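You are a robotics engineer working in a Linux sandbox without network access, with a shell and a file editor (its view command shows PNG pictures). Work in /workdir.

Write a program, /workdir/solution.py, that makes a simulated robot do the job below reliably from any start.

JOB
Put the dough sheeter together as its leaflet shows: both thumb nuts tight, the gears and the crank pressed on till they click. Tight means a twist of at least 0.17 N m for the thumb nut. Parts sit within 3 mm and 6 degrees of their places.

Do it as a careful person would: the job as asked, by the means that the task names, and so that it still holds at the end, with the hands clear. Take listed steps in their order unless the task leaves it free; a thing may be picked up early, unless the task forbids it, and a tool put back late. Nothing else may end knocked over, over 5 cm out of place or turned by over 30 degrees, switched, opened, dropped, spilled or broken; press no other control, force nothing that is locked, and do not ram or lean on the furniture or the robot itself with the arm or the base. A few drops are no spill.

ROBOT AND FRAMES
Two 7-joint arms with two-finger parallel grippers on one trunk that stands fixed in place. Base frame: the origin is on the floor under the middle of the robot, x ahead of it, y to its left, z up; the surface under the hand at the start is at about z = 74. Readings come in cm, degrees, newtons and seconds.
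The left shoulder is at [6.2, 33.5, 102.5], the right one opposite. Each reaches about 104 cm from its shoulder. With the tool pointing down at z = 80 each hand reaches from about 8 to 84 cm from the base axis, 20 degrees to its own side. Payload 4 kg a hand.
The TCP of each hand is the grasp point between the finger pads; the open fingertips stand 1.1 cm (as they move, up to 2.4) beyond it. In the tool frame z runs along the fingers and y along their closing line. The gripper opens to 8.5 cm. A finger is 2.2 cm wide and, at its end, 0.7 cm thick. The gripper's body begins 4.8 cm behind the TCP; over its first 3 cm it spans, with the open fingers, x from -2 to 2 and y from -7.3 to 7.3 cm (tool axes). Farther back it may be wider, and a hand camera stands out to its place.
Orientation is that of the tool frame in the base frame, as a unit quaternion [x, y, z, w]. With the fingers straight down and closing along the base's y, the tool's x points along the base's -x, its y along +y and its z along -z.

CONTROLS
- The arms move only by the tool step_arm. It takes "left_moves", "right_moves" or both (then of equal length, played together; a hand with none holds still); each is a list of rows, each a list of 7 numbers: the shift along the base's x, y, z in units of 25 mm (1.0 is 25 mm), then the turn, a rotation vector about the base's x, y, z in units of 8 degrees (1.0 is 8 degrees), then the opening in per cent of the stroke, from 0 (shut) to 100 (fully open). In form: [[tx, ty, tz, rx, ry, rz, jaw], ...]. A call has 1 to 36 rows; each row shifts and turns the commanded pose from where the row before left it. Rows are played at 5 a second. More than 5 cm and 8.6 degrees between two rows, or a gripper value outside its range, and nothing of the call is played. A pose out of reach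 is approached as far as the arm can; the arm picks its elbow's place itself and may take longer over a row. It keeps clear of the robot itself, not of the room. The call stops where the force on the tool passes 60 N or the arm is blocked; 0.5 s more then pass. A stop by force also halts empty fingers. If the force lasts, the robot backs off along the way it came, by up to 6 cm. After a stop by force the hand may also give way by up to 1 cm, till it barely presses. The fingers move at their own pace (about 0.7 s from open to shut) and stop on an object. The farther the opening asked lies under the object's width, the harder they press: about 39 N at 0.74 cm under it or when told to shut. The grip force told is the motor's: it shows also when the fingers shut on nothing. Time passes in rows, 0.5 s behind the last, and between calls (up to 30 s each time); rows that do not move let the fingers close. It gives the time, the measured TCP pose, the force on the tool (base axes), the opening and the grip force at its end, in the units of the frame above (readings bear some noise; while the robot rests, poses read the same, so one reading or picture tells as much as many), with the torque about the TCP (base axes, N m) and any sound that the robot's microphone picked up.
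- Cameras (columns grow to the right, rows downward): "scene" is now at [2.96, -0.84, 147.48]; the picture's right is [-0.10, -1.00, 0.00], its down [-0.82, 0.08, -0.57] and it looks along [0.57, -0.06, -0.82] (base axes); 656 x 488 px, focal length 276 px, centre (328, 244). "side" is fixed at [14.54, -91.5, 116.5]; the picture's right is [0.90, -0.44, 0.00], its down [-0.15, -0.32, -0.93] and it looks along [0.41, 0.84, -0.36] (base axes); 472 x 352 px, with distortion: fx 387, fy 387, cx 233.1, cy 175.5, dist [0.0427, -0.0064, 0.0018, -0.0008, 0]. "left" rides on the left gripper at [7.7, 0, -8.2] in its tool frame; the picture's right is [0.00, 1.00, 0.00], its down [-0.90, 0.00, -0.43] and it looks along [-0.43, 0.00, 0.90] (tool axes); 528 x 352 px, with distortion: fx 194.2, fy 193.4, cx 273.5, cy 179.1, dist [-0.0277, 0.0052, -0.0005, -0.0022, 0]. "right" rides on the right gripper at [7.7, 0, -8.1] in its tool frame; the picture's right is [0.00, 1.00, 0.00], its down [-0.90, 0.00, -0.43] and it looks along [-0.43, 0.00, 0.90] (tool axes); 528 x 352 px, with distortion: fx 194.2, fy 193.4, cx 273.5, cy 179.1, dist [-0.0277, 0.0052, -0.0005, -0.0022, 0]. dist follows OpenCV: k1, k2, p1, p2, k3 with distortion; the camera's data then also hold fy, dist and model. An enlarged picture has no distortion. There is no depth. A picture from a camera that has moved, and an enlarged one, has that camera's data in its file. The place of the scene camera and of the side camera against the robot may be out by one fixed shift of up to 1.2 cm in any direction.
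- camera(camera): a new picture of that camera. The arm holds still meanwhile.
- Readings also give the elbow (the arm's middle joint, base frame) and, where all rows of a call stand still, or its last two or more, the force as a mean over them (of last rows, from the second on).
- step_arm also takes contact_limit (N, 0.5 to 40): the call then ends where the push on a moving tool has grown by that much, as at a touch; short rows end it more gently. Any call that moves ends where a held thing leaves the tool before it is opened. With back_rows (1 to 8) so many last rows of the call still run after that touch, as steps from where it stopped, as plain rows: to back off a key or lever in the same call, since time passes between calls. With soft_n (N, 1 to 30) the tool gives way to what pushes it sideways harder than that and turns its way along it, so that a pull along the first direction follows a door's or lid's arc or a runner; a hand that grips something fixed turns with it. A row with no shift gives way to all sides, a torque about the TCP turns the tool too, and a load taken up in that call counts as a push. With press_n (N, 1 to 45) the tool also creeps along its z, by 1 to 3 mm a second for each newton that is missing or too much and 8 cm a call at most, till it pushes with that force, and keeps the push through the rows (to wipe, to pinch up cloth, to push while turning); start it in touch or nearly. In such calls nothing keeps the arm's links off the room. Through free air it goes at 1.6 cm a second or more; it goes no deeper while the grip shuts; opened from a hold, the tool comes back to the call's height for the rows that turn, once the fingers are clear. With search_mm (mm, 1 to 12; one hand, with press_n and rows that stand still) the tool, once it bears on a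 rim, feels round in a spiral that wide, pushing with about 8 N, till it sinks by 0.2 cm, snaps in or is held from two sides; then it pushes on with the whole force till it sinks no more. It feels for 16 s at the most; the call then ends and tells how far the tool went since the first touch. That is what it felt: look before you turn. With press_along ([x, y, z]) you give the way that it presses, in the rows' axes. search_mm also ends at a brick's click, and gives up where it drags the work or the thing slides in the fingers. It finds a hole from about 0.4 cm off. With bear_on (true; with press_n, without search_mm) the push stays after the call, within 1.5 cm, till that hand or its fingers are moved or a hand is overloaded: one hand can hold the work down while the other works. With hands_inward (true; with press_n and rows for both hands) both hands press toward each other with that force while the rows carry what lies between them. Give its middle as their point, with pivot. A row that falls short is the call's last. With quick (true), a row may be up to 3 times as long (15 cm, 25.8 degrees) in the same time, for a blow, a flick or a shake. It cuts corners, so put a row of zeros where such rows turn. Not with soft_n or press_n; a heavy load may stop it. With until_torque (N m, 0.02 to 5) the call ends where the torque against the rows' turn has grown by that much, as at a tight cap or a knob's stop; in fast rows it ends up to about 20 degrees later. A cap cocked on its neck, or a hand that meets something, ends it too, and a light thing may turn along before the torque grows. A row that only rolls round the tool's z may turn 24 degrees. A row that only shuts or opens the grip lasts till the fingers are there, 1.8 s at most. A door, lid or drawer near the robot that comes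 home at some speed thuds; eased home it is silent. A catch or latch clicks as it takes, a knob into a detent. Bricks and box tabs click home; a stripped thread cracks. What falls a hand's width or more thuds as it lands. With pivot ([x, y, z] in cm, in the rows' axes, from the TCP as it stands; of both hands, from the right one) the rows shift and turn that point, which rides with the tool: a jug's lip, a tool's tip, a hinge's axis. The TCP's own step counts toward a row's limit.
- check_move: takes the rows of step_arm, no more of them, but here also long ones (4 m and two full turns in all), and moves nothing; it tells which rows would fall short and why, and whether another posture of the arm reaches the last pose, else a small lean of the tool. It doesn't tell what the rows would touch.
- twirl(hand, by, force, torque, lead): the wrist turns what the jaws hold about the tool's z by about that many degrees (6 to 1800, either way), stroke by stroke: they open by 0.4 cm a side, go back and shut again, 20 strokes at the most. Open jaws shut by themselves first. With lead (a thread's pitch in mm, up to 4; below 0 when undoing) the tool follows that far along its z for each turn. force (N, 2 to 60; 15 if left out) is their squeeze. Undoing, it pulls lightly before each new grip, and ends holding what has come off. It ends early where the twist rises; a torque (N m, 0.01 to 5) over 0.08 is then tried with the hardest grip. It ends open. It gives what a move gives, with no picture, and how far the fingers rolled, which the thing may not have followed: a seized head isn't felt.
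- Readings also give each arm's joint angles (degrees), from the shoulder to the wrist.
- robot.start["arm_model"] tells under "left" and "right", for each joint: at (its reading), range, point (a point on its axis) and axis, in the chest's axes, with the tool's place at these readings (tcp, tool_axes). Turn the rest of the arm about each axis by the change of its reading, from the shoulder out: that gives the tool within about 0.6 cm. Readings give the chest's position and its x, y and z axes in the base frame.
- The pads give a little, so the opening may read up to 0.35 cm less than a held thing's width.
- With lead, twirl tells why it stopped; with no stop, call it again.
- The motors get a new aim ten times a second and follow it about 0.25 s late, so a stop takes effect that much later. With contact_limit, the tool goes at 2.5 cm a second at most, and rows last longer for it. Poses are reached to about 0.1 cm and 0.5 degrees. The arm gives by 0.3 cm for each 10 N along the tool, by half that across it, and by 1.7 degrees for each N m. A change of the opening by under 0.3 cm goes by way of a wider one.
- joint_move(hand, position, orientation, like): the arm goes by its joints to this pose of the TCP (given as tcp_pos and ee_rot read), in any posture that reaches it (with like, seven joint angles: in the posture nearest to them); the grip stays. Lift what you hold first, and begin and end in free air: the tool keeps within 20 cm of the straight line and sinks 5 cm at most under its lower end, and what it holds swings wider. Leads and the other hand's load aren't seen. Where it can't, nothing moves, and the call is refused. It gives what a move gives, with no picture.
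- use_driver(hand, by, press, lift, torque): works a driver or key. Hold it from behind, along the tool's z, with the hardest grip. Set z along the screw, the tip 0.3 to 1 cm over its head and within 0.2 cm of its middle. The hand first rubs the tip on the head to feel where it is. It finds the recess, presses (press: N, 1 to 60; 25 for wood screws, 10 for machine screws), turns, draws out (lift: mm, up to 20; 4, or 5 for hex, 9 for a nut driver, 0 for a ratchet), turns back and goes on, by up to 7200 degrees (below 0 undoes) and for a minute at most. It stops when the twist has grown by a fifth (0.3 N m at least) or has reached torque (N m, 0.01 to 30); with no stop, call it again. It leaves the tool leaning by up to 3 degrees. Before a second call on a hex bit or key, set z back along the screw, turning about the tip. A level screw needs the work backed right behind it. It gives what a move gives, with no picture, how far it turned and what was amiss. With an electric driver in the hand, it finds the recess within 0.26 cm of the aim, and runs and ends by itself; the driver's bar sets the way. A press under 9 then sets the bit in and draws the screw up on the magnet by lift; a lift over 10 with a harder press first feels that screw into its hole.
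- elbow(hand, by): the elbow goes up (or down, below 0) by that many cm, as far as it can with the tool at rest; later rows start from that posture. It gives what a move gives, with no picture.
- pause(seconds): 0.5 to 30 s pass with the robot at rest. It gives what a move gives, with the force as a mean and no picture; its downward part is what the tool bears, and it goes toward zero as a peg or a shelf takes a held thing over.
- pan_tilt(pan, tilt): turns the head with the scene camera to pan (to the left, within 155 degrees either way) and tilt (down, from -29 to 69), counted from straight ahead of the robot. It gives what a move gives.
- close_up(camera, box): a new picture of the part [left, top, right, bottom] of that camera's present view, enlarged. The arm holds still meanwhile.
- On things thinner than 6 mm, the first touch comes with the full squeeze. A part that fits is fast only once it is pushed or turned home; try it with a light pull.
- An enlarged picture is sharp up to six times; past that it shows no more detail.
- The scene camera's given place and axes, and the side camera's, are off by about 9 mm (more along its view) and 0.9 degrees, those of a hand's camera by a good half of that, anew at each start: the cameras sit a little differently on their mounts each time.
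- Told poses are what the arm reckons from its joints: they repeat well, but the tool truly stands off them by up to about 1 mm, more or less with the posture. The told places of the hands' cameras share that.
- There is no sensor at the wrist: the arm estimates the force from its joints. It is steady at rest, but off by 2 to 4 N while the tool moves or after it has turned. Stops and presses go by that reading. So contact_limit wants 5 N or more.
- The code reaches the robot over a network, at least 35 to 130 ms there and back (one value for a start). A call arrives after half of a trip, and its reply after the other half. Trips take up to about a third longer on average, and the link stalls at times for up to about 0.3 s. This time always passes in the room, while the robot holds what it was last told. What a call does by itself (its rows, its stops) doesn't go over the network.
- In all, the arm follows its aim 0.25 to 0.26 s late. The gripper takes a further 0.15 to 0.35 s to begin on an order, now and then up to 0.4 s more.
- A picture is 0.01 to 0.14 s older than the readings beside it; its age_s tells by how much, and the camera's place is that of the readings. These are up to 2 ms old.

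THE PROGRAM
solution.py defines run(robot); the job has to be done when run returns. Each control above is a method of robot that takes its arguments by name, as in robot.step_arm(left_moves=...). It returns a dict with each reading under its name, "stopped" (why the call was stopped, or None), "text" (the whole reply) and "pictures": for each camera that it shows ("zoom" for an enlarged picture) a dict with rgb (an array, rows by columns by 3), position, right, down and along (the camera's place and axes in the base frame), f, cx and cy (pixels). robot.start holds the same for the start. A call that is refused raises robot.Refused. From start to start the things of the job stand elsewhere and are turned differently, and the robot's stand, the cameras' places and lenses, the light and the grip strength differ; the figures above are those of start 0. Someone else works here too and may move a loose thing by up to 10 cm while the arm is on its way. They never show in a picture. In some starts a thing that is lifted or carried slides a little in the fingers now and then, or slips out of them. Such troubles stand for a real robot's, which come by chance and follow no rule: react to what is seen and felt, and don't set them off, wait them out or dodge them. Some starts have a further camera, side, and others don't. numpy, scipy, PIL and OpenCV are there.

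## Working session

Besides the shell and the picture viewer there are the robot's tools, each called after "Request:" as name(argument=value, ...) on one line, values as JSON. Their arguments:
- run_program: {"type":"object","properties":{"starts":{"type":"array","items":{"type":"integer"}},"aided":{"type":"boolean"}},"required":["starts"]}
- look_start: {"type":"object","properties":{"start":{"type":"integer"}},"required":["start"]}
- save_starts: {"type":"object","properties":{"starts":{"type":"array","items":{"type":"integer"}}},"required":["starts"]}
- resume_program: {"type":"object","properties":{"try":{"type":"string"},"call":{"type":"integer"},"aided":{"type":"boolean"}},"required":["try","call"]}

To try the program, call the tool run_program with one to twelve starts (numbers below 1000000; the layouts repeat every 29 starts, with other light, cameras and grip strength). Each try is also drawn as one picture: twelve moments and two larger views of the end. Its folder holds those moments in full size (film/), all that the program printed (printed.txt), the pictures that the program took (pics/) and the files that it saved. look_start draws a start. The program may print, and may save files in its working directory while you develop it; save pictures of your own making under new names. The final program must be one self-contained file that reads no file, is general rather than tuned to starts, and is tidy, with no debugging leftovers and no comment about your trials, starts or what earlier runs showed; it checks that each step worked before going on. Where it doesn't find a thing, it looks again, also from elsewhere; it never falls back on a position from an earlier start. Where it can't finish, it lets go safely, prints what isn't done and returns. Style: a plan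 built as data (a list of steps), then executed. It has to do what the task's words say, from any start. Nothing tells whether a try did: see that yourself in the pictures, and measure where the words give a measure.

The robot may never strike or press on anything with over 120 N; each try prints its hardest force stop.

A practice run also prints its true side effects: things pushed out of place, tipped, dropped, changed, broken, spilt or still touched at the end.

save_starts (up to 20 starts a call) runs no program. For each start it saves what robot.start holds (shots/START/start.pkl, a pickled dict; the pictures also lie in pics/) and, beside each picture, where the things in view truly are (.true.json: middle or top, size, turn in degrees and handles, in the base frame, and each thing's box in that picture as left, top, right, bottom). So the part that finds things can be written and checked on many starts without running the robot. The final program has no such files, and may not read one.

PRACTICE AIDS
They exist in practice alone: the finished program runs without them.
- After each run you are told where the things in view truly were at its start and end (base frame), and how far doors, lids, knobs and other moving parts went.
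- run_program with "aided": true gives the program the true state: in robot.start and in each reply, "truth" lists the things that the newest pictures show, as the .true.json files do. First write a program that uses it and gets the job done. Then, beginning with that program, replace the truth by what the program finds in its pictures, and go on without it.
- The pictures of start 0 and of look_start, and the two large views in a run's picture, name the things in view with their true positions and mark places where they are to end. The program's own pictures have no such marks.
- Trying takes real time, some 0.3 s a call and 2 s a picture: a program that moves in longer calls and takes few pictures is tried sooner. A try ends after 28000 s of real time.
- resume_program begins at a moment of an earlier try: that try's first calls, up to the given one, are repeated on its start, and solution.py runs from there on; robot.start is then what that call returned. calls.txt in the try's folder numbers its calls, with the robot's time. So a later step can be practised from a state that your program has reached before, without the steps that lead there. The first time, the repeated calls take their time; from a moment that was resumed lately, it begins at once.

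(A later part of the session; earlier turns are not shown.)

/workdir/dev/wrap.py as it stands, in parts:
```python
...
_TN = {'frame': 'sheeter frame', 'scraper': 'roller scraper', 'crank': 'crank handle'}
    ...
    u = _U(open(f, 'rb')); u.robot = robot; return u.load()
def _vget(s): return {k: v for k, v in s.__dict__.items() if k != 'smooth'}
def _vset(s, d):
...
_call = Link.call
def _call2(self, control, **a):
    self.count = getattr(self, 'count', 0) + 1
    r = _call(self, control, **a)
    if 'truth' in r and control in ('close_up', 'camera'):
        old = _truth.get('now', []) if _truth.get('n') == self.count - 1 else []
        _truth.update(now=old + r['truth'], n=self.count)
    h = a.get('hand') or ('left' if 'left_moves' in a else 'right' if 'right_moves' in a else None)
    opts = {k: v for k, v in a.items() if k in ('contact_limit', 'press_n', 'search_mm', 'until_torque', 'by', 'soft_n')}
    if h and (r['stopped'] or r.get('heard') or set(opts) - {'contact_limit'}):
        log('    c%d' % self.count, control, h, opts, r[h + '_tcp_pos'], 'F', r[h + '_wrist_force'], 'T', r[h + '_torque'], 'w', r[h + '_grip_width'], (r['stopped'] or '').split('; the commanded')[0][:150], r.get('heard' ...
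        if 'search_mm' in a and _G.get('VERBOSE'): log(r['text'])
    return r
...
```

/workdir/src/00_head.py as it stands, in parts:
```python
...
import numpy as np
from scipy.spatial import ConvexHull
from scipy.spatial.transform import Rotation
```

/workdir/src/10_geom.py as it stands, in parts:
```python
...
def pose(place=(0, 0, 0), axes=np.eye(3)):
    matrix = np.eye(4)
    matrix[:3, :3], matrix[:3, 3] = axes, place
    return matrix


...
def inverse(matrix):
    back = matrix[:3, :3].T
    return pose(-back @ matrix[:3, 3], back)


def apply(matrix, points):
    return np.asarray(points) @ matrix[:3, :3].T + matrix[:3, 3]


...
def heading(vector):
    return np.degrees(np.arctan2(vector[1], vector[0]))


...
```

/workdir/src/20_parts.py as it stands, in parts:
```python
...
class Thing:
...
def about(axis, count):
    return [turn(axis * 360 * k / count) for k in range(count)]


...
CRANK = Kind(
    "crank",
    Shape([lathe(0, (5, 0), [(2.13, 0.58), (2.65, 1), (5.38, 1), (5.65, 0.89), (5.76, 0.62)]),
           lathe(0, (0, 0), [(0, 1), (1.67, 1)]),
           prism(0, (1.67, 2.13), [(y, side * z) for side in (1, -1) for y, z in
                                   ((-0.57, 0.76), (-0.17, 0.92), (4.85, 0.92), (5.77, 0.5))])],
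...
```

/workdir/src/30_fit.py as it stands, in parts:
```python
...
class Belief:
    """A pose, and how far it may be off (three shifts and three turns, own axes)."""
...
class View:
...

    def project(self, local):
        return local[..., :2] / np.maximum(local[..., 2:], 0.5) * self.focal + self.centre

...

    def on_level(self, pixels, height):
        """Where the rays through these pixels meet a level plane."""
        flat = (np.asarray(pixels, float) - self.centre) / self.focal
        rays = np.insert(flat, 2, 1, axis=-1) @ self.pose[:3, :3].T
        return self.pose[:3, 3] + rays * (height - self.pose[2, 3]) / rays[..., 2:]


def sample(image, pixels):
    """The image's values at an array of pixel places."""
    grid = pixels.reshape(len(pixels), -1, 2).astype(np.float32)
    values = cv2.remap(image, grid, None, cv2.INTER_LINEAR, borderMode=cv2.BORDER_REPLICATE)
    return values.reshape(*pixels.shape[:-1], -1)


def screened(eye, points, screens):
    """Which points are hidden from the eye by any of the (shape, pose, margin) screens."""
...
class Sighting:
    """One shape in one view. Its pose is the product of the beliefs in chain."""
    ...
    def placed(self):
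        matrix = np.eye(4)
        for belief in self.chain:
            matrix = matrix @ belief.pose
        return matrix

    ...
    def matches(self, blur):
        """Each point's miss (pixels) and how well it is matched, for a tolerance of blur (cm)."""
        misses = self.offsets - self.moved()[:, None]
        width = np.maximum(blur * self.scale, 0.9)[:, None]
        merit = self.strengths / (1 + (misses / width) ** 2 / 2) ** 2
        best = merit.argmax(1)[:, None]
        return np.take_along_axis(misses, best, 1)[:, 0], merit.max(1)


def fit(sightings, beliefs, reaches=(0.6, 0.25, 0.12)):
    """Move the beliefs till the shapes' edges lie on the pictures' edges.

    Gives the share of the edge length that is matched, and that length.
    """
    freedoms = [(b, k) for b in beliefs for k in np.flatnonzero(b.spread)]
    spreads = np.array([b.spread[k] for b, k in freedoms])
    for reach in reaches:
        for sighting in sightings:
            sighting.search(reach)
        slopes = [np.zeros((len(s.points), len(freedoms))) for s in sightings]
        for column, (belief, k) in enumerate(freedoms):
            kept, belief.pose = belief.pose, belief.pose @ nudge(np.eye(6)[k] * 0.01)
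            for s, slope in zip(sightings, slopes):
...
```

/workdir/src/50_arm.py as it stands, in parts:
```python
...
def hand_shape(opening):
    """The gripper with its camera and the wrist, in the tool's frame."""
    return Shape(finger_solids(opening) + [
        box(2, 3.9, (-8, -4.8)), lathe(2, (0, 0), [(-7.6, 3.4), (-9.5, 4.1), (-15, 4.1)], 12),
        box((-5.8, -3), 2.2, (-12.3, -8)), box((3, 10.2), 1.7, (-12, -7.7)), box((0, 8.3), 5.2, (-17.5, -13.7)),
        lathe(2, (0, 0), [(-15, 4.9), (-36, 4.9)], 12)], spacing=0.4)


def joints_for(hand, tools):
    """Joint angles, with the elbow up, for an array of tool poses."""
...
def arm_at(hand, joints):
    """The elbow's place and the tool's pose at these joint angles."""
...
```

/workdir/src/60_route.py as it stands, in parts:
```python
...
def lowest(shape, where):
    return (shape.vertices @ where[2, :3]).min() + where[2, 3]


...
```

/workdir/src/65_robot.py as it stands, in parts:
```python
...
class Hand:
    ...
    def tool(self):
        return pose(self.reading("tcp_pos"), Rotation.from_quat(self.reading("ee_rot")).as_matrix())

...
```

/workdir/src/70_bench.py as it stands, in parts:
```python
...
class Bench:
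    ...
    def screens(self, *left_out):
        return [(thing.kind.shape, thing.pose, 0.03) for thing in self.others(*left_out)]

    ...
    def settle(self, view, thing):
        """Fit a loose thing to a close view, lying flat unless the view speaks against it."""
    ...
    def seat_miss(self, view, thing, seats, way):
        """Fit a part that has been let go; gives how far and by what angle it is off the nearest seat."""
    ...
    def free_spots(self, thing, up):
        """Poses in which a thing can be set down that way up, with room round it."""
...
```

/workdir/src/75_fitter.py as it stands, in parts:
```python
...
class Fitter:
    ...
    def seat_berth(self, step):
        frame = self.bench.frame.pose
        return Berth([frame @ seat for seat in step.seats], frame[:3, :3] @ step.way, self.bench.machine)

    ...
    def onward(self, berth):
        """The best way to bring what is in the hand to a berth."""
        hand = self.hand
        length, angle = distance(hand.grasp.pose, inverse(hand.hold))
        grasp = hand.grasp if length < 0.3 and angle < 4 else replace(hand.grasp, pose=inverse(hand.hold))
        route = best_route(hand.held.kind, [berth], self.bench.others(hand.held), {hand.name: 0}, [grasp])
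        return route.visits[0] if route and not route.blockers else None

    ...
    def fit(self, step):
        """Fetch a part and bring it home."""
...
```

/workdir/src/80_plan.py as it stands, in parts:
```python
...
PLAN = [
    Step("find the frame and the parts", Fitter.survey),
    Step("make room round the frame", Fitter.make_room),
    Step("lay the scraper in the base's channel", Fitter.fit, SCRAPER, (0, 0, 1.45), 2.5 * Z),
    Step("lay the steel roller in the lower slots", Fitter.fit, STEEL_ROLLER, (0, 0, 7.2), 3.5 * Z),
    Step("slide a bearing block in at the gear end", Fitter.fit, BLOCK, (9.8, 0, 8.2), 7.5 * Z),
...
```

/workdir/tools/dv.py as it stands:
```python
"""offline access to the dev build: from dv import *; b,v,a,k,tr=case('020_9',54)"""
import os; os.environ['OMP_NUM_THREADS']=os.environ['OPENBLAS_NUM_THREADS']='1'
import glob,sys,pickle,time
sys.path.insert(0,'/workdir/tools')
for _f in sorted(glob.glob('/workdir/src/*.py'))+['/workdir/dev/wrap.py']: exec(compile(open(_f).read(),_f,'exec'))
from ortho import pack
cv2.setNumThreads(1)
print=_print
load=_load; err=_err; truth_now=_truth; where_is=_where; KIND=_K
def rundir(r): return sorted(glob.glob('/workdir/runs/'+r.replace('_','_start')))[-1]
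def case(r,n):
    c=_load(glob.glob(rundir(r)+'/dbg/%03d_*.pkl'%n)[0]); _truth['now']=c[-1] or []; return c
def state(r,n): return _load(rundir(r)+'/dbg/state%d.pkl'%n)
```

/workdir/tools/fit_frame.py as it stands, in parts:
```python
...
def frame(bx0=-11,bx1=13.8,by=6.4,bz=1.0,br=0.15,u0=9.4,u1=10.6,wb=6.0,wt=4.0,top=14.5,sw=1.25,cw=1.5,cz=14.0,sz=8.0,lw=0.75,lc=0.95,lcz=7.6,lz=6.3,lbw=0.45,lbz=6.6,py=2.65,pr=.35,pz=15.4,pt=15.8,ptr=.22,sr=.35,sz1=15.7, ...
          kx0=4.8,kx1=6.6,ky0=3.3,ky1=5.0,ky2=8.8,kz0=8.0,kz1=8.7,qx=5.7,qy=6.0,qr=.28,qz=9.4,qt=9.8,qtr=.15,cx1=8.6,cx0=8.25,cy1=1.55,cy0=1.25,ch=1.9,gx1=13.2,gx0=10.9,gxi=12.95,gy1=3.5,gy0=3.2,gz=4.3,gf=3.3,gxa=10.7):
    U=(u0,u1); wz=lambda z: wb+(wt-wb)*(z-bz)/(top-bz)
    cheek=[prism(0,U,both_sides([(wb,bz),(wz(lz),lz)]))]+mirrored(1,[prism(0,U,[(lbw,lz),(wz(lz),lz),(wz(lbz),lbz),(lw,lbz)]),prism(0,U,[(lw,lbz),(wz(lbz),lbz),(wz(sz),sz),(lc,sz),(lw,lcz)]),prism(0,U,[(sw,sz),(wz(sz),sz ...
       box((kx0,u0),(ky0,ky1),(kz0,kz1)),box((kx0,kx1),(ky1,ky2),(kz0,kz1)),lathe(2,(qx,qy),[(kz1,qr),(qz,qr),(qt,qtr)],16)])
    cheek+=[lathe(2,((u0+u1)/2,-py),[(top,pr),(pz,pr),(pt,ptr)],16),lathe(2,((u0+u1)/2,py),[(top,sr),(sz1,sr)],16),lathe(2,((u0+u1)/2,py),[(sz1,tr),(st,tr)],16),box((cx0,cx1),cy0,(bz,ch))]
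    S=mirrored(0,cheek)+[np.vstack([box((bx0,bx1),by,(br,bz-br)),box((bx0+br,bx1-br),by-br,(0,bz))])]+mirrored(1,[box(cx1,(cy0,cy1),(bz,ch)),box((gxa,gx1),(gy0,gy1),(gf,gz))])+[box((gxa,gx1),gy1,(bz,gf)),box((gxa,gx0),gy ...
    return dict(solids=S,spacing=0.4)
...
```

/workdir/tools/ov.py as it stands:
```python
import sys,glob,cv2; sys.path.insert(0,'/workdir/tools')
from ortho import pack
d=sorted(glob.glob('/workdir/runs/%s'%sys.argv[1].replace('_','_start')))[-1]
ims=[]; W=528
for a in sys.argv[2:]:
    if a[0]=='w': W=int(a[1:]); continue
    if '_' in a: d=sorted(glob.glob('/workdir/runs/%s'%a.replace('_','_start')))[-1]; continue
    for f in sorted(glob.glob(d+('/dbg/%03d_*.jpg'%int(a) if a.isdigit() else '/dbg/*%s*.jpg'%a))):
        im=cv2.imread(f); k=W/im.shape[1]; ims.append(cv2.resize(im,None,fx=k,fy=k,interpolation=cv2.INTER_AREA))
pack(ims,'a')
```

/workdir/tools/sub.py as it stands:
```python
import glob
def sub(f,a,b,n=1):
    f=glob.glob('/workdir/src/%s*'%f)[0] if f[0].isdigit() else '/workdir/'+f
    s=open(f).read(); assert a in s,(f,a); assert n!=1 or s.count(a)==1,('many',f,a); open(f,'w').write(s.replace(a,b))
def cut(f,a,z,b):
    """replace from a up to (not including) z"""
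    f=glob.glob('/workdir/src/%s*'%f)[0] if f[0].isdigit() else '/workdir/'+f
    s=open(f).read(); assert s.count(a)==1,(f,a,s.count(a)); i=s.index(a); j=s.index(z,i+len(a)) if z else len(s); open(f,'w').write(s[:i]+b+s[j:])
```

View /workdir/view/a.png

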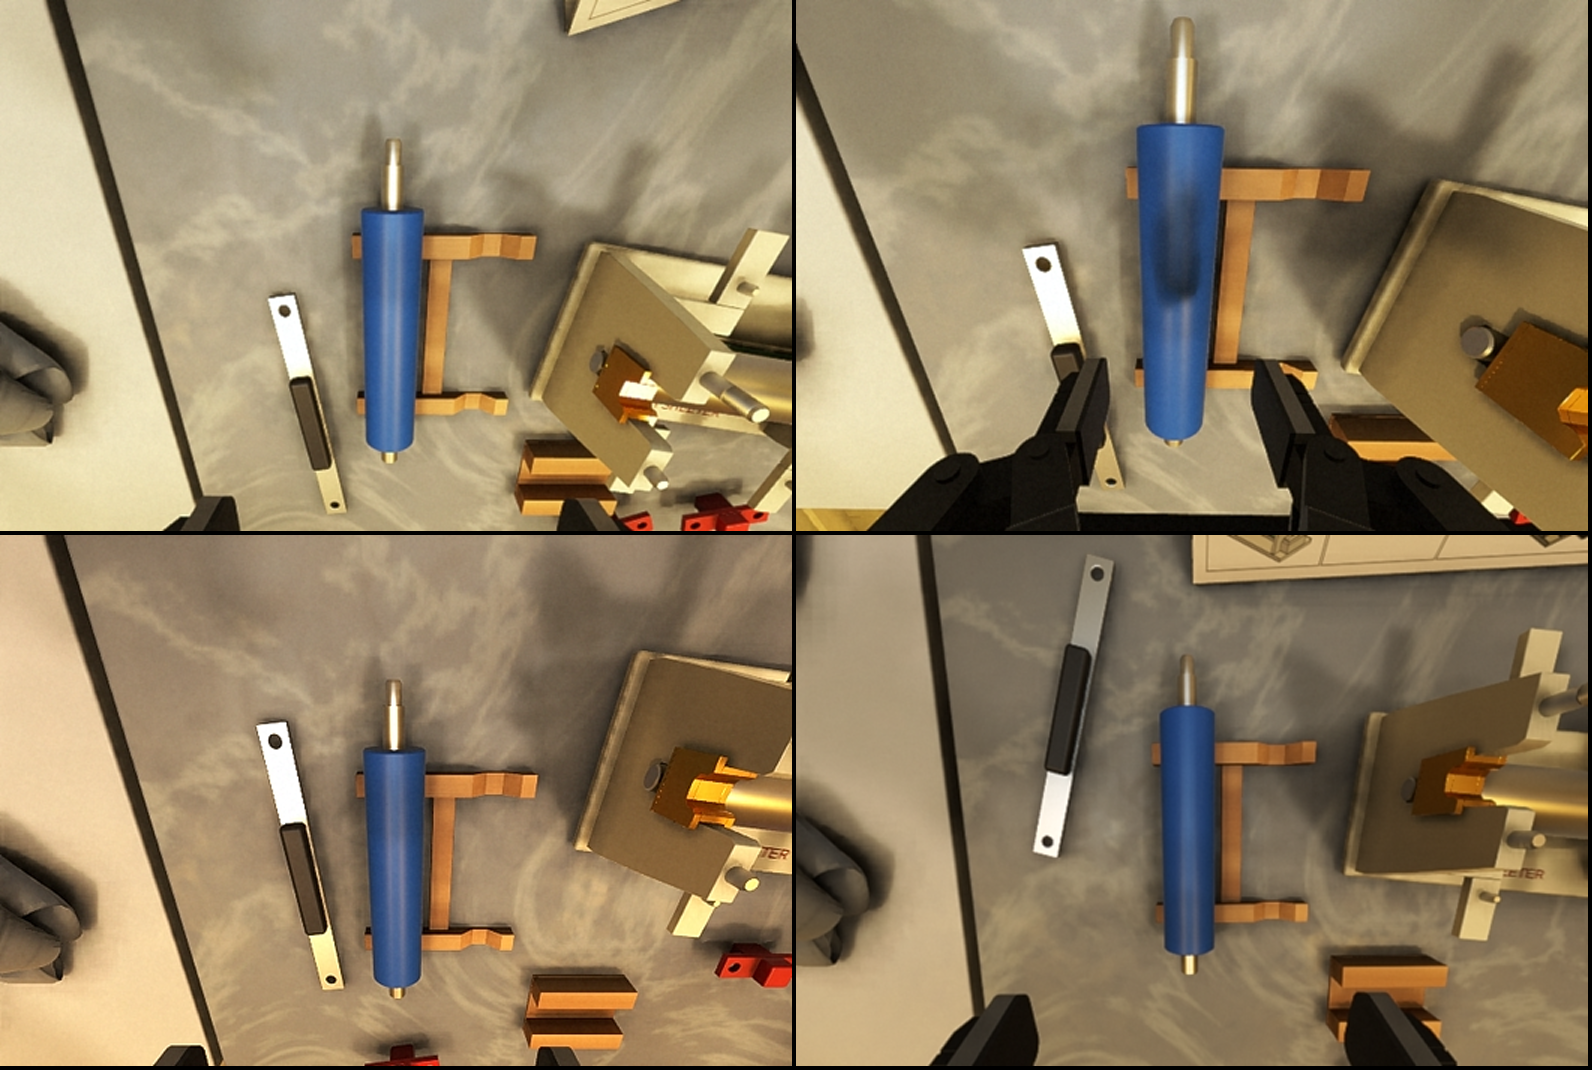

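```bash
cd /workdir && tools/l 020_4 12 17 "found|track_frame|find_frame| study " | head -60; echo; tools/l 020_9 16 16 "found|track_frame|find_frame| study " | head -20; echo;  tools/l 020_7 7 8 "found|track_frame|find_frame| study " | head -24
```

```text
 517.2 STEP 12 call 244 real 559 cpu 94: put a thumb nut on the gear end's stud
 517.2 route thumb nut left cost 1.2 w 2.4 tilts [15, 15] open [3.9, 3.9] 
 524.2 #101 settle thumb nut .83/11 d[-. -.02 -.04 .01 . -.05] [32.85 -15.68 74.96] yaw 179.4 low .00 ERR [-.05 .02 .06]
 524.2 route thumb nut left cost 1.2 w 2.4 tilts [15, 15] open [3.9, 3.9] 
 530.7 #102 settle thumb nut .79/11 d[.02 .01 -. -.01 . -.02] [32.83 -15.69 74.96] yaw 179.3 low -.00 ERR [-.07 .01 .06]
 539.7 pick thumb nut True w 2.20
 541.8 #103 track_hold thumb nut .74/8 d[-.21 .04 .12 -.61 3.41 -.12] ERR [-.12 .02 -.07]
 544.2 #105 track_hold thumb nut .68/8 d[.02 . -.01 .06 -.39 .01] ERR [-.08 -.01 -.17]
 548.0 c261 left {'contact_limit': 7} [58.47, -7.46, 95.14] F [.6, -.1, .3] T [-.11, -.08, -.34] w 2.2 9: TOUCH 
 551.9 c262 left {'press_n': 9, 'search_mm': 3} [58.3, -7.31, 94.09] F [-.6, -.3, .0] T [-.13, -.26, .03] w 2.2 3: it sank and bears again, or is held from two sides 
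 552.9 feel_home tool-goal in frame [-.1 -.09 -.08] rot [.33 -.5 -.22]
 556.4 #108 seat_miss thumb nut .60/11 d[.08 .03 .09 .31 .55 .26] [.05 .12] ERR [-.02 -.01 -.07]
 556.4 STEP 13 call 266 real 599 cpu 99: screw the gear end's thumb nut tight
 573.5 c272 left {'until_torque': .14} [58.71, -7.6, 93.52] F [.9, 1.2, .0] T [-.18, .15, .01] w 2.39 5: the torque grew by the amount asked 
 640.4 c276 twirl left {'by': 1500} [58.71, -7.57, 93.14] F [1.5, -2.6, .0] T [.06, .25, -.2] w 3.44 1030.0
 706.4 c277 twirl left {'by': 1500} [58.7, -7.6, 93.03] F [1.1, -1.8, -.7] T [.02, .17, -.09] w 3.32 561.0
 707.3 Setback (screw the gear end's thumb nut tight): the nut did not come tight: None
 732.3 c283 left {'until_torque': .14} [58.65, -7.64, 93.51] F [-.9, 1.5, .2] T [-.05, -.1, -.04] w 2.36 13: the torque grew by the amount asked 
 769.0 c287 twirl left {'by': 1500} [58.67, -7.6, 93.37] F [-2.1, 1.9, -.5] T [-.11, -.34, -.05] w 3.44 the twist at the wrist rose to the torque asked for 440.0
 770.0 #110 seat_miss thumb nut .66/11 d[-.12 -. -.67 -.16 -.24 .02] [.03 .12] ERR [-.1 .02 .07]
 770.0 STEP 14 call 289 real 889 cpu 100: put a thumb nut on the plain end's stud
 770.0 route thumb nut left cost .0 w 2.4 tilts [0, 0] open [3.9, 3.9] 
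 773.8 #112 settle thumb nut .86/11 d[-. -. -.01 . .02 -.06] [42.84 -19.36 74.96] yaw -179.7 low -.00 ERR [-.06 .04 .06]
 773.8 route thumb nut left cost .0 w 2.4 tilts [0, 0] open [3.9, 3.9] 
 780.7 #113 settle thumb nut .82/11 d[-.01 .04 . -. -.01 .06] [42.84 -19.4 74.96] yaw -179.6 low .00 ERR [-.06 . .06]
 789.7 pick thumb nut True w 2.36
 792.0 #114 track_hold thumb nut .79/9 d[-.03 .06 .02 -.1 . -. ] ERR [-.1 -.04 -.01]
 794.3 #116 track_hold thumb nut .78/9 d[.01 . -. -.06 -.18 -. ] ERR [-.06 -.07 -.04]
 798.8 c305 left {'contact_limit': 7} [60.88, 11.9, 94.14] F [1.3, -.5, -.2] T [-.07, .29, .12] w 2.36 10: TOUCH 
 798.8 feel_home tool-goal in frame [-.04 -.02 -. ] rot [-.1 -.24 .14]
 801.9 #119 seat_miss thumb nut .77/11 d[.05 -.01 -.11 -.06 -.15 -.38] [.07 .2 ] ERR [-.11 -.03 -.12]
 801.9 STEP 15 call 308 real 919 cpu 103: screw the plain end's thumb nut tight
 826.6 c314 left {'until_torque': .14} [60.92, 12.03, 93.39] F [1.1, 2.5, -1.2] T [.14, -.09, -.07] w 2.2 
 829.5 c315 left {'until_torque': .14} [61.0, 11.9, 93.37] F [4.7, .3, -.5] T [.04, .31, -.15] w 2.2 
 840.9 c320 left {'until_torque': .14} [60.87, 11.97, 93.55] F [-.1, 1.6, -.6] T [-.01, -.16, .09] w 2.23 3: the torque grew by the amount asked 
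 917.3 c324 twirl left {'by': 1500} [60.84, 11.86, 93.07] F [-.4, 1.1, -1.2] T [.03, -.21, .12] w 3.56 1021.0
 999.8 c325 twirl left {'by': 1500} [60.92, 11.89, 93.06] F [.0, 4.0, .2] T [-.32, -.05, .23] w 3.63 the twist at the wrist rose to the torque asked for 856.0
1000.7 #121 seat_miss thumb nut .67/11 d[-.03 -.07 -.61 .2 .27 .09] [.04 .15] ERR [-.05 -.04 .07]
1000.7 STEP 16 call 327 real 1193 cpu 103: press the brass gear on the steel roller
1000.7 route brass gear right cost 5.8 w 4.4 tilts [23, 15] open [5.9, 5.9] 
1011.2 #123 settle brass gear .54/43 d[. -. -.05 -.65 -.14 -.04] [61.55 -17.62 76.53] yaw 90.1 low .31 ERR [-.05 -.02 .03]
1011.2 route brass gear right cost 4.3 w 4.4 tilts [23, 15] open [5.9, 5.9] 
1020.2 #124 settle brass gear .61/44 d[-.02 .01 .03 .39 .05 -.62] [61.54 -17.64 76.56] yaw 89.5 up [-. .01 1. ] low .34 ERR [-.06 -.04 .06]
1030.0 pick brass gear True w 4.25
1032.7 #125 track_hold brass gear .51/35 d[.03 -.02 -. -.85 .21 .01] ERR [-.13 -.12 .06]
1040.9 #127 track_hold brass gear .59/34 d[.02 -.01 -.02 -.26 -.24 -.19] ERR [-.19 -.09 .09]
1046.8 c343 right {'contact_limit': 7} [55.12, -9.94, 82.5] F [-.6, -1.7, .4] T [.13, -.02, -.18] w 4.25 18: TOUCH snap 
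1046.8 feel_home tool-goal in frame [-.05 -.02 .01] rot [-.06 -.28 -.14]
1049.8 #130 seat_miss brass gear .43/45 d[.03 -.03 -.01 -.09 -.12 -.32] [.03 .39] ERR [-.18 -.15 -.02]
1049.8 STEP 17 call 346 real 1242 cpu 111: press the black gear on the blue roller
1049.8 route black gear right cost 4.0 w 4.4 tilts [23, 15] open [5.9, 5.9] 
1057.3 #132 settle black gear .49/44 d[.03 -.03 -.18 -1.16 -1.11 -.11] [61.53 -22.49 76.54] yaw 89.8 low .32 ERR [-.07 -.09 .04]
1057.3 route black gear right cost 3.6 w 4.4 tilts [23, 15] open [5.9, 5.9] 
1064.6 #133 settle black gear .47/43 d[.06 -.01 .02 .2 .02 -.16] [61.54 -22.43 76.56] yaw 89.7 up [-. .01 1. ] low .33 ERR [-.06 -.03 .06]
1074.5 pick black gear True w 4.19
1076.4 #134 track_hold black gear .46/34 d[-.06 -.01 -. -.74 -.11 .23] ERR [-.04 .01 .04]
1082.8 #136 track_hold black gear .46/34 d[.01 -.01 -.02 -.25 .2 -.03] ERR [-.12 -.06 .04]
1105.7 c365 right {'press_n': 9, 'search_mm': 3} [56.08, -9.67, 87.24] F [-5.6, -8.1, .0] T [-.17, .09, .21] w 4.19 
1124.8 c368 right {'press_n': 9, 'search_mm': 3} [56.42, -9.72, 87.0] F [2.9, -8.7, 2.7] T [.14, .28, .04] w 4.19 
1135.1 c371 right {'press_n': 9, 'search_mm': 3} [56.59, -9.69, 87.65] F [-5.4, -7.1, 3.1] T [-.29, -.25, -.08] w 4.19 

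1114.9 STEP 16 call 409 real 1286 cpu 125: press the brass gear on the steel roller
1114.9 route brass gear left cost 4.1 w 4.4 tilts [23, 15] open [5.9, 5.9] 
1121.2 #139 settle brass gear .57/44 d[.02 -.01 .03 -.46 -.77 -. ] [56.69 -17.58 76.53] yaw 90.4 low .31 ERR [.09 .02 .03]
1121.2 route brass gear left cost 4.3 w 4.4 tilts [23, 15] open [5.9, 5.9] 
1133.9 #140 settle brass gear .62/43 d[.03 -.03 .02 .25 .02 .4 ] [56.72 -17.55 76.55] yaw 90.8 low .33 ERR [.12 .05 .05]
1143.5 pick brass gear True w 4.25
1143.5 END call 426
1158.2 c429 left {'contact_limit': 7} [28.34, -10.65, 77.6] F [.8, -.7, -.3] T [.15, .04, .0] w 4.25 16: TOUCH 
1161.4 set_down [29.42 -12.45 85.34]
1168.8 FAILED step 16 sim 1169 real 1332 cpu 129

 316.8 STEP 7 call 145 real 380 cpu 73: set a feed shelf on the pins of the studs' side
 316.8 route feed shelf left cost 3.4 w .2 tilts [0, 0] open [.9, 1.7] 
 316.8 route feed shelf left cost 3.3 w .2 tilts [0, 1] open [.9, 1.7] 
 323.6 #55 settle feed shelf .80/81 d[. . -.02 -.03 .16 -. ] [43.55 -32.55 75.04] yaw 4.0 low .03 ERR [.05 .05 .04]
 323.6 route feed shelf left cost 3.2 w .2 tilts [0, 0] open [.9, 1.7] 
 338.8 #56 settle feed shelf .60/89 d[-.04 -. -.07 .03 -.23 .08] [43.51 -32.56 74.97] yaw 4.1 up [.01 . 1. ] low -.08 ERR [.01 .04 -.03]
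 348.0 pick feed shelf True w .23
 356.3 #57 track_hold feed shelf .74/55 d[.15 -.02 .01 .29 -.03 -.1 ] ERR [.06 .08 -. ]
 362.1 #59 track_hold feed shelf .72/55 d[-.01 -. -. -.01 -.09 -.08] ERR [.03 .03 .06]
 366.4 c162 left {'contact_limit': 7} [60.19, 15.66, 85.47] F [.2, -.4, 1.5] T [.15, .01, -.08] w .23 9: TOUCH 
 366.4 feel_home tool-goal in frame [-.04 .06 .01] rot [.05 -.13 -. ]
 369.5 #62 seat_miss feed shelf .63/89 d[-.04 .02 -.04 -.37 .18 .15] [.03 .34] ERR [.04 .02 -.02]
 369.5 STEP 8 call 165 real 420 cpu 79: set a feed shelf on the pins of the other side
 369.5 route feed shelf left cost 3.9 w .2 tilts [0, 0] open [.9, 1.7] 
 376.3 #64 settle feed shelf .78/81 d[-. . -.01 -.04 -.05 . ] [51.24 -17.78 75.01] yaw 82.1 low .01 ERR [.04 .02 .01]
 376.3 route feed shelf left cost 3.4 w .2 tilts [0, 0] open [.9, .9] 
 384.8 #65 settle feed shelf .57/95 d[.03 .05 -.11 .3 -.22 -.07] [51.2 -17.75 74.9 ] yaw 82.0 up [. .01 1. ] low -.14 ERR [. .05 -.1 ]
 394.3 pick feed shelf True w .23
 404.1 #66 track_hold feed shelf .65/47 d[1.07 -.05 .07 -1.1 -27.86 -.68] ERR [-.37 .08 .86]
 404.1 set_down [44.34 .93 97.74]
 404.1 Setback (set a feed shelf on the pins of the other side): there is no place to set the feed shelf down
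 404.1 set_down [44.34 .93 97.74]
 404.1 Setback (set a feed shelf on the pins of the other side): there is no place to set the feed shelf down
 404.1 set_down [44.34 .93 97.74]
```

```bash
cd /workdir && grep -m2 -A3 "refused" runs/020_start9/log.txt | cut -c1-1200; tail -22 runs/020_start9/calls.txt | cut -c1-260
```

```text
1143.5 Setback (press the brass gear on the steel roller): joint_move was refused: it found no way there; nothing moved
1143.5 Setback (press the brass gear on the steel roller): joint_move was refused: it found no way there; nothing moved
1143.5 Setback (press the brass gear on the steel roller): joint_move was refused: it found no way there; nothing moved
1143.5 Setback (press the brass gear on the steel roller): joint_move was refused: it found no way there; nothing moved
1143.5 Setback (press the brass gear on the steel roller): joint_move was refused: it found no way there; nothing moved
405 994.5 s step_arm
406 1059.7 s twirl
407 1113.9 s twirl
408 1114.9 s step_arm
409 1115.0 s close_up
410 1119.6 s joint_move
411 1121.2 s step_arm
412 1121.3 s close_up
413 1131.5 s joint_move
414 1133.9 s step_arm
415 1134.0 s close_up
416 1135.1 s step_arm
417 1138.9 s step_arm
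418 1140.5 s step_arm
419 1143.5 s step_arm
420 1151.9 s joint_move
421 1154.5 s step_arm
422 1158.2 s step_arm
423 1159.6 s step_arm
424 1161.4 s step_arm
425 1163.2 s step_arm
426 1168.8 s joint_move
```

```bash
cd /workdir && python3 - <<'EOF'
import sys; sys.path.insert(0,'tools')
from dv import *
F=state('020_9',17); h=F.hand; print(h.name,h.joints,h.tool[:3,3],F.bench.frame.pose[:3,3],heading(F.bench.frame.pose[:,0]))
v=F.onward(F.seat_berth(PLAN[16])); g=v.loaded[-1]; e=joints_for(h.name,g); print(e,g[:3,3],joints_for(h.name,v.loaded[0]))
for j in np.linspace(h.joints,e,9): print(j,arm_at(h.name,j)[1][:3,3])
F=state('020_7',9); h=F.hand; t=h.held
g=replace(h.grasp,pose=inverse(h.hold)); print(g.pose, lowest(hand_shape(0.9),g.pose), lowest(hand_shape(0.9),h.grasp.pose))
print(len(F.bench.free_spots(t,Z)))
EOF
python3 tools/ov.py 020_7 w800 65 66
```

```text
left [  39.8   54.7    1.9   31.5  -13.3   84.6 -129.3] [ 56.7  -16.68  98.9 ] [44.2   3.98 74.07] -99.06422233715493
[64.76 40.72  0.   62.81 23.37 80.19 27.12] [ 41.07 -13.05  98.58] [61.9  46.19  0.   84.73 28.88 54.39 16.64]
[  39.8   54.7    1.9   31.5  -13.3   84.6 -129.3] [ 56.74 -16.62  99.  ]
[  42.92   52.95    1.66   35.41   -8.72   84.05 -109.75] [ 54.36 -16.56  98.33]
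[ 46.04  51.2    1.42  39.33  -4.13  83.5  -90.19] [ 52.07 -16.33  97.84]
[ 49.16  49.46   1.19  43.24   0.45  82.95 -70.64] [ 49.9  -15.94  97.52]
[ 52.28  47.71   0.95  47.16   5.03  82.39 -51.09] [ 47.85 -15.44  97.39]
[ 55.4   45.96   0.71  51.07   9.62  81.84 -31.54] [ 45.94 -14.86  97.43]
[ 58.52  44.21   0.48  54.99  14.2   81.29 -11.98] [ 44.18 -14.25  97.65]
[61.64 42.47  0.24 58.9  18.78 80.74  7.57] [ 42.56 -13.63  98.04]
[64.76 40.72  0.   62.81 23.37 80.19 27.12] [ 41.07 -13.05  98.58]
[[-0.02 -1.    0.02  8.04]
 [-0.88  0.01 -0.47 -0.31]
 [ 0.47 -0.02 -0.88  2.48]
 [ 0.    0.    0.    1.  ]] -0.21889204346254498 0.4832218670781563
6
```

View /workdir/view/a.png

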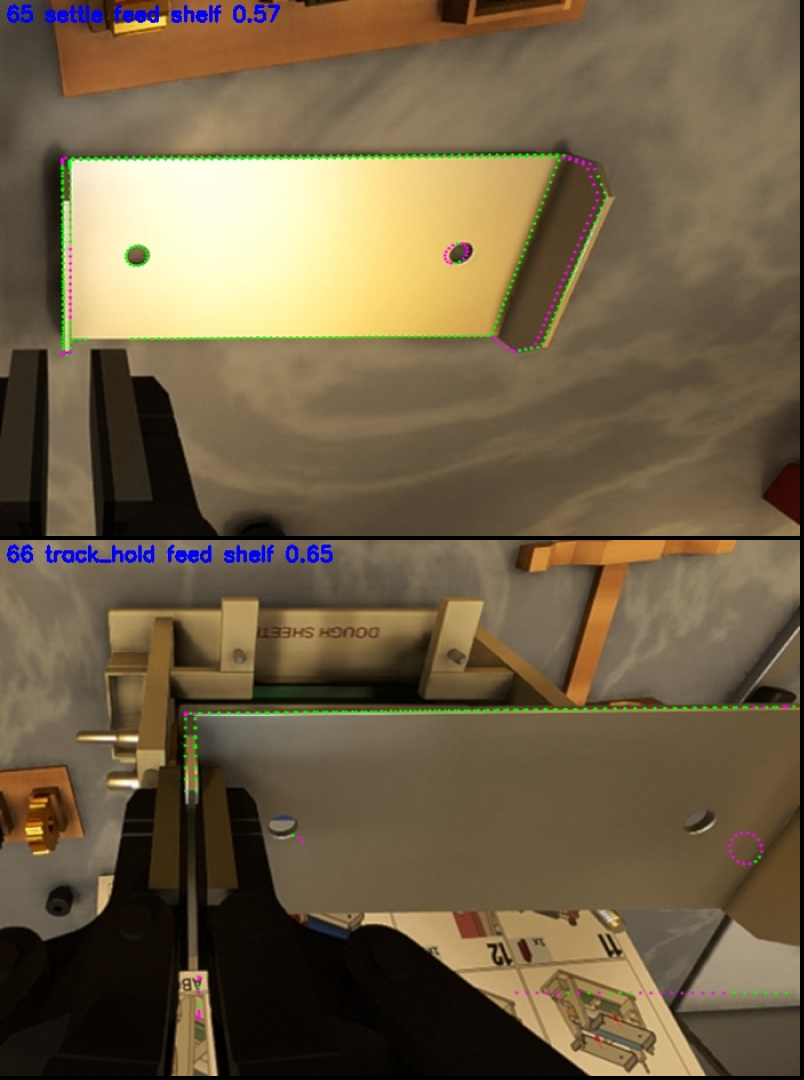

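```bash
cd /workdir && python3 - <<'EOF'
import sys; sys.path.insert(0,'tools')
from dv import *
for r in ('019_9','020_9','020_4','020_7'):
  for f in sorted(glob.glob(rundir(r)+'/dbg/*_se*.pkl')):
    n=int(os.path.basename(f)[:3]); b,v,a,k,tr=case(r,n); t=a[0]
    if 'roller' not in t.kind.name: continue
    out=[]
    if 'settle' in f: b.settle(v,t)
    else: b.seat_miss(v,*a)
    for flip in about(Z,2):
        w=t.pose@flip; s=Sighting(v,t.kind.shape,[Belief(w)],b.screens(t)); sh,m=fit([s],[],[0.12]); mm=s.matches(0.05)[1]; tip=s.points[:,0]>11.1
        out.append('%.2f m %.1f L %.1f llr %.1f tip %.1f/%.1f %s'%(sh,m,s.lengths.sum(),m-.2*s.lengths.sum(),mm[tip]@s.lengths[tip],s.lengths[tip].sum(),err(Thing(t.kind,w))[4:-8]))
    print(r,n,t.kind.name[:5],' | '.join(out))
EOF
grep -h track_hold runs/019*/log.txt runs/020*/log.txt | sed 's/  */ /g' | awk '{print}' | python3 -c "
import sys,re
for l in sys.stdin:
    v=[list(map(float,x.split())) for x in re.findall(r'\[([^\]]*)\]',l)]
    if len(v)<2 or max(map(abs,v[0][:3]))>.22 or max(map(abs,v[0][3:]))>2.5 or max(map(abs,v[1]))>.2: print(l.strip())"
```

```text
020_9 19 steel 0.51 m 32.9 L 64.4 llr 20.0 tip 3.1/9.6 [0.04 0.06 0.01] | 0.46 m 29.5 L 64.9 llr 16.6 tip 0.2/9.5 [-4.06  0.04  0.01]
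020_9 20 steel 0.43 m 26.1 L 60.9 llr 14.0 tip 3.4/11.2 [-0.02  0.01  0.04] | 0.39 m 21.8 L 55.4 llr 10.7 tip 0.0/6.8 [-4.12 -0.    0.04]
020_9 26 steel 0.49 m 25.2 L 51.2 llr 14.9 tip 4.5/11.3 [ 0.01 -0.01 -0.  ] | 0.44 m 19.8 L 44.8 llr 10.9 tip 0.1/6.0 [0.64 4.04 0.04]
020_9 55 blue  0.57 m 30.5 L 53.4 llr 19.8 tip 0.2/2.9 [-1.61 -0.03  0.  ] | 0.56 m 31.5 L 56.3 llr 20.2 tip 0.6/4.0 [ 0.02 -0.02 -0.  ]
020_9 56 blue  0.57 m 29.7 L 52.3 llr 19.3 tip 0.0/2.5 [-1.59 -0.02  0.05] | 0.59 m 31.5 L 53.5 llr 20.8 tip 1.3/4.3 [ 0.04 -0.02  0.05]
020_9 62 blue  0.61 m 30.3 L 49.7 llr 20.3 tip 0.1/2.5 [-0.18 -1.63 -0.02] | 0.61 m 31.4 L 51.7 llr 21.0 tip 0.8/4.3 [ 0.07 -0.02 -0.05]
020_4 19 steel 0.56 m 36.5 L 65.7 llr 23.4 tip 3.9/9.6 [-0.13  0.04  0.03] | 0.49 m 32.6 L 66.0 llr 19.4 tip 0.5/9.7 [-4.23  0.04  0.03]
020_4 20 steel 0.51 m 29.3 L 57.2 llr 17.8 tip 1.5/6.5 [-0.1  -0.08  0.05] | 0.50 m 28.4 L 57.2 llr 17.0 tip 1.6/6.7 [-4.2  -0.09  0.06]
020_4 26 steel 0.57 m 31.7 L 55.7 llr 20.6 tip 2.9/6.5 [-0.12  0.01  0.02] | 0.52 m 28.6 L 55.0 llr 17.6 tip 0.7/6.7 [0.34 4.09 0.04]
020_4 46 blue  0.55 m 29.2 L 52.8 llr 18.7 tip 0.2/2.7 [-1.65 -0.05 -0.01] | 0.54 m 30.0 L 55.6 llr 18.9 tip 0.6/3.9 [-0.02 -0.05 -0.01]
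020_4 47 blue  0.55 m 28.2 L 51.7 llr 17.8 tip 0.0/2.5 [-1.65 -0.05  0.03] | 0.58 m 30.9 L 53.1 llr 20.3 tip 1.9/4.2 [-0.02 -0.05  0.02]
020_4 53 blue  0.56 m 29.1 L 51.9 llr 18.7 tip 0.1/2.5 [-0.11 -1.54  0.  ] | 0.56 m 30.0 L 53.2 llr 19.4 tip 0.8/4.2 [ 0.07  0.08 -0.03]
020_7 19 steel 0.47 m 30.3 L 65.0 llr 17.3 tip 2.0/9.6 [0.07 0.08 0.01] | 0.43 m 27.9 L 65.4 llr 14.9 tip 0.1/9.5 [-4.03  0.06  0.01]
020_7 20 steel 0.38 m 21.1 L 56.0 llr 9.9 tip 1.8/5.2 [0.05 0.1  0.02] | 0.33 m 18.7 L 57.5 llr 7.2 tip 0.0/6.8 [-4.05  0.09  0.02]
020_7 26 steel 0.51 m 28.3 L 55.0 llr 17.3 tip 2.2/5.2 [0.04 0.07 0.  ] | 0.46 m 25.6 L 56.3 llr 14.4 tip 0.6/6.5 [0.44 4.15 0.01]
020_7 46 blue  0.53 m 30.1 L 57.2 llr 18.7 tip 1.0/3.4 [0.03 0.03 0.  ] | 0.51 m 29.0 L 56.4 llr 17.7 tip 0.3/3.1 [-1.6   0.02  0.  ]
020_7 47 blue  0.56 m 29.7 L 52.7 llr 19.2 tip 1.1/3.6 [0.03 0.03 0.04] | 0.55 m 28.1 L 51.2 llr 17.9 tip 0.0/2.5 [-1.6   0.02  0.05]
020_7 53 blue  0.58 m 29.6 L 50.9 llr 19.4 tip 1.2/4.0 [ 0.   -0.08 -0.05] | 0.58 m 28.5 L 49.3 llr 18.7 tip 0.1/2.5 [ 0.16  1.54 -0.02]
295.1 #48 track_hold blue roller 0.73/37 d[ 0.03 0.07 -0.07 -0.02 0.16 -0.17] ERR [-0.14 -1.58 0.01] tilt 90 0.4s
299.7 #50 track_hold blue roller 0.66/37 d[-0. -0. -0.01 0.06 0.03 0.01] ERR [-0.16 -1.63 0.1 ] tilt 90 0.4s
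541.8 #103 track_hold thumb nut 0.74/8 d[-0.21 0.04 0.12 -0.61 3.41 -0.12] ERR [-0.12 0.02 -0.07] tilt 1 0.4s
404.1 #66 track_hold feed shelf 0.65/47 d[ 1.07 -0.05 0.07 -1.1 -27.86 -0.68] ERR [-0.37 0.08 0.86] tilt 1 0.6s
174.0 #21 track_hold steel roller 0.52/46 d[ 0.01 0. 0.09 0.03 4.08 -0.07] ERR [-0.03 -0.05 0.08] tilt 86 0.6s
180.4 #23 track_hold steel roller 0.59/40 d[-0.17 -0. -0.04 -0.26 4.64 -0.08] ERR [ 0.04 -0.02 0.05] tilt 86 0.6s
362.5 #57 track_hold blue roller 0.66/42 d[ 0.06 0. 0.15 0.09 -0.38 -0.08] ERR [-0.27 -1.58 0.04] tilt 90 0.6s
367.4 #59 track_hold blue roller 0.57/42 d[ 0.01 0.01 0.03 0.03 -0.08 -0.11] ERR [-0.18 -1.56 0.07] tilt 90 0.6s
573.8 #101 track_hold bearing cap 0.61/14 d[-0.15 0. 0.45 -0.27 7.71 -0.38] ERR [ 0.02 0.06 -0.45] tilt 0 0.5s
578.4 #103 track_hold bearing cap 0.52/13 d[ 0.01 0.01 -0. -0.02 -1.73 -0.05] ERR [-0.02 0. -0.4 ] tilt 8 0.5s
```

```bash
cd /workdir && python3 - <<'EOF'
import sys; sys.path.insert(0,'tools')
from sub import *
sub('00','from scipy.spatial import ConvexHull','from scipy.spatial import ConvexHull, KDTree')
sub('30','''    def project(self, local):
''','''    @functools.cached_property
    def edge_pixels(self):
        slopes = (cv2.Sobel(self.smooth, -1, *way).astype(np.int16) for way in ((1, 0), (0, 1)))
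        return np.argwhere(cv2.Canny(*slopes, 40, 70, L2gradient=True))[:, ::-1]

    def rays(self, pixels):
        return np.insert((pixels - self.centre) / self.focal, 2, 1, axis=-1) @ self.pose[:3, :3].T

    def project(self, local):
''')
cut('30','''
    def on_level(''','''

def sample''','')
sub('30','''        return np.take_along_axis(misses, best, 1)[:, 0], merit.max(1)
''','''        return np.take_along_axis(misses, best, 1)[:, 0], merit.max(1)

    def unexplained(self):
        """The length of the picture's edges that run over the shape where it has none."""
        if not len(self.points):
            return 0
        view, eye, pixels = self.view, self.view.pose[:3, 3], self.view.edge_pixels
        corners = view.pixels(apply(self.placed(), self.shape.corners))
        pixels = pixels[((pixels > corners.min(0)) & (pixels < corners.max(0))).all(1)]
        pixels = pixels[screened(eye, eye + 200 * view.rays(pixels), [(self.shape, self.placed(), -0.05)])]
        apart, neighbour = KDTree(self.pixels).query(pixels)
        scale = self.scale[neighbour]
        hidden = screened(eye, eye + view.rays(pixels) * view.focal / scale[:, None],
                          [(shape, where, 0.15) for shape, where, _ in self.screens])
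        return (1 / scale)[(apart > 2 + 0.16 * scale) & ~hidden].sum()
''')
sub('dev/wrap.py',"if k != 'smooth'}","if k not in ('smooth', 'edge_pixels')}")
sub('dev/wrap.py','''    self.count = getattr(self, 'count', 0) + 1
    r = _call(self, control, **a)
''','''    r = _call(self, control, **a)
    self.count = getattr(self, 'count', 0) + 1
''')
EOF
cat > tools/hyp.py <<'EOF'
"""collect all hypotheses (matched, length, unexplained, error) of the logged fits"""
import sys; sys.path.insert(0,'/workdir/tools')
import dv
from dv import *
REC=[]
def best_fit2(view, shape, guesses, screens):
    results=[]
    for pivot, where, spread, handicap in guesses:
        belief = Belief(pivot, spread)
        s = Sighting(view, shape, [belief, Belief(inverse(pivot) @ where)], screens)
        share, m = fit([s], [belief], [reach for reach in (0.6, 0.25, 0.12) if reach <= 2.5 * spread[0]])[:2]
        results.append((share-handicap,share,s.placed())); REC.append((m,s.lengths.sum(),s.unexplained(),handicap,s.placed()))
    return max(results,key=lambda r:r[0])[1:]
dv.best_fit=best_fit2
def one(job):
    r,n,name=job; b,v,a,k,tr=case(r,n); REC.clear(); t=a[0].held if name=='track_hold' else a[0]
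    getattr(b,name)(v,*a,**k)
    c=[x for x in tr or [] if x['name']==dv._TN.get(t.kind.name,t.kind.name)]
    if not c: return None
    rows=[]
    for m,L,u,h,w in REC:
        ws=[w@f for f in about(Z,2)] if 'roller' in t.kind.name else [w]
        e=min(np.linalg.norm(apply(q,(3.95,5,0) if t.kind is CRANK else t.kind.shape.middle)-x['centre']) for x in c for q in ws)
        rows.append((m,L,u,h,e))
    return (r,n,name,t.kind.name,np.array(rows))
if __name__=='__main__':
    import multiprocessing as mp
    jobs=[(r,int(os.path.basename(f)[:3]),name) for r in sys.argv[1:] for name in ('track_hold','settle','seat_miss') for f in sorted(glob.glob(rundir(r)+'/dbg/*_%s.pkl'%name))]
    with mp.Pool(2) as p: out=[x for x in p.map(one,jobs,4) if x]
    pickle.dump(out,open('/workdir/data/hyp.pkl','wb')); print(len(out))
EOF
time python3 tools/hyp.py 019_9 020_9 020_4 020_7
cat > tools/hyp2.py <<'EOF'
import pickle,numpy as np,sys
D=[d for d in pickle.load(open('/workdir/data/hyp.pkl','rb')) if d[4][:,4].min()<.22]
for c,k in [(None,0),(0,0),(.2,0),(.35,0),(.2,.25),(.2,.5),(.2,1),(0,.5),(.35,.5),(0,1),(None,.5)]:
    mg=[]
    for r,n,name,kind,R in D:
        m,L,u,h,e=R.T; sc=(m-k*u)/np.maximum(L,1) if c is None else (m-c*L-k*u)/np.median(L)
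        good=e<max(.2,e.min()+.1); bad=e>.33
        if bad.any(): mg.append((sc[good].max()-sc[bad].max(),r,n,name[:6],kind))
    mg.sort(); print(c,k,len(mg),np.percentile([x[0] for x in mg],[5,10,25,50]).round(2),' '.join('%.2f:%s#%d:%s:%s'%(x[0],x[1],x[2],x[3],x[4].split()[-1]) for x in mg[:6]))
EOF
python3 tools/hyp2.py
```

```text
207
None 0 188 [-0.04  0.02  0.09  0.17] -0.12:020_9#17:seat_m:scraper -0.11:019_9#11:seat_m:scraper -0.07:020_7#17:seat_m:scraper -0.06:020_4#92:settle:bar -0.06:020_4#108:seat_m:nut -0.06:020_7#66:track_:shelf
0 0 188 [-0.03  0.03  0.1   0.16] -0.10:020_4#91:settle:bar -0.10:020_4#132:settle:gear -0.09:020_9#17:seat_m:scraper -0.09:019_9#11:seat_m:scraper -0.08:020_4#17:seat_m:scraper -0.07:020_4#92:settle:bar
0.2 0 188 [-0.02  0.02  0.1   0.17] -0.10:020_9#17:seat_m:scraper -0.10:019_9#11:seat_m:scraper -0.08:020_4#132:settle:gear -0.07:020_4#91:settle:bar -0.07:020_4#92:settle:bar -0.06:020_4#108:seat_m:nut
0.35 0 188 [-0.02  0.02  0.1   0.17] -0.11:020_9#17:seat_m:scraper -0.11:019_9#11:seat_m:scraper -0.07:020_7#17:seat_m:scraper -0.07:020_4#92:settle:bar -0.06:020_4#108:seat_m:nut -0.06:020_4#132:settle:gear
0.2 0.25 188 [-0.03  0.03  0.12  0.19] -0.10:020_9#17:seat_m:scraper -0.10:019_9#11:seat_m:scraper -0.08:020_4#132:settle:gear -0.07:020_4#91:settle:bar -0.07:020_4#92:settle:bar -0.06:020_4#108:seat_m:nut
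0.2 0.5 188 [-0.04  0.03  0.12  0.2 ] -0.12:020_9#103:track_:cap -0.10:020_9#17:seat_m:scraper -0.09:019_9#11:seat_m:scraper -0.08:020_9#101:track_:cap -0.08:020_4#91:settle:bar -0.08:020_4#132:settle:gear
0.2 1 188 [-0.05  0.    0.11  0.24] -0.30:020_9#103:track_:cap -0.15:020_9#101:track_:cap -0.10:020_9#17:seat_m:scraper -0.09:019_9#11:seat_m:scraper -0.09:020_4#91:settle:bar -0.08:020_4#132:settle:gear
0 0.5 188 [-0.04  0.02  0.12  0.2 ] -0.11:020_4#91:settle:bar -0.10:020_9#103:track_:cap -0.10:020_4#132:settle:gear -0.09:020_9#17:seat_m:scraper -0.08:019_9#11:seat_m:scraper -0.07:020_4#92:settle:bar
0.35 0.5 188 [-0.05  0.03  0.12  0.2 ] -0.13:020_9#103:track_:cap -0.11:020_9#17:seat_m:scraper -0.10:019_9#11:seat_m:scraper -0.09:020_9#101:track_:cap -0.06:020_4#92:settle:bar -0.06:020_4#108:seat_m:nut
0 1 188 [-0.06  0.01  0.11  0.22] -0.29:020_9#103:track_:cap -0.14:020_9#101:track_:cap -0.12:020_4#91:settle:bar -0.10:020_4#132:settle:gear -0.09:020_9#17:seat_m:scraper -0.08:019_9#11:seat_m:scraper
None 0.5 188 [-0.03  0.02  0.12  0.21] -0.12:020_9#103:track_:cap -0.12:020_9#17:seat_m:scraper -0.11:019_9#11:seat_m:scraper -0.10:020_9#101:track_:cap -0.06:020_4#92:settle:bar -0.06:020_4#108:seat_m:nut
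real	0m41.007s
user	1m19.519s
sys	0m0.378s
```

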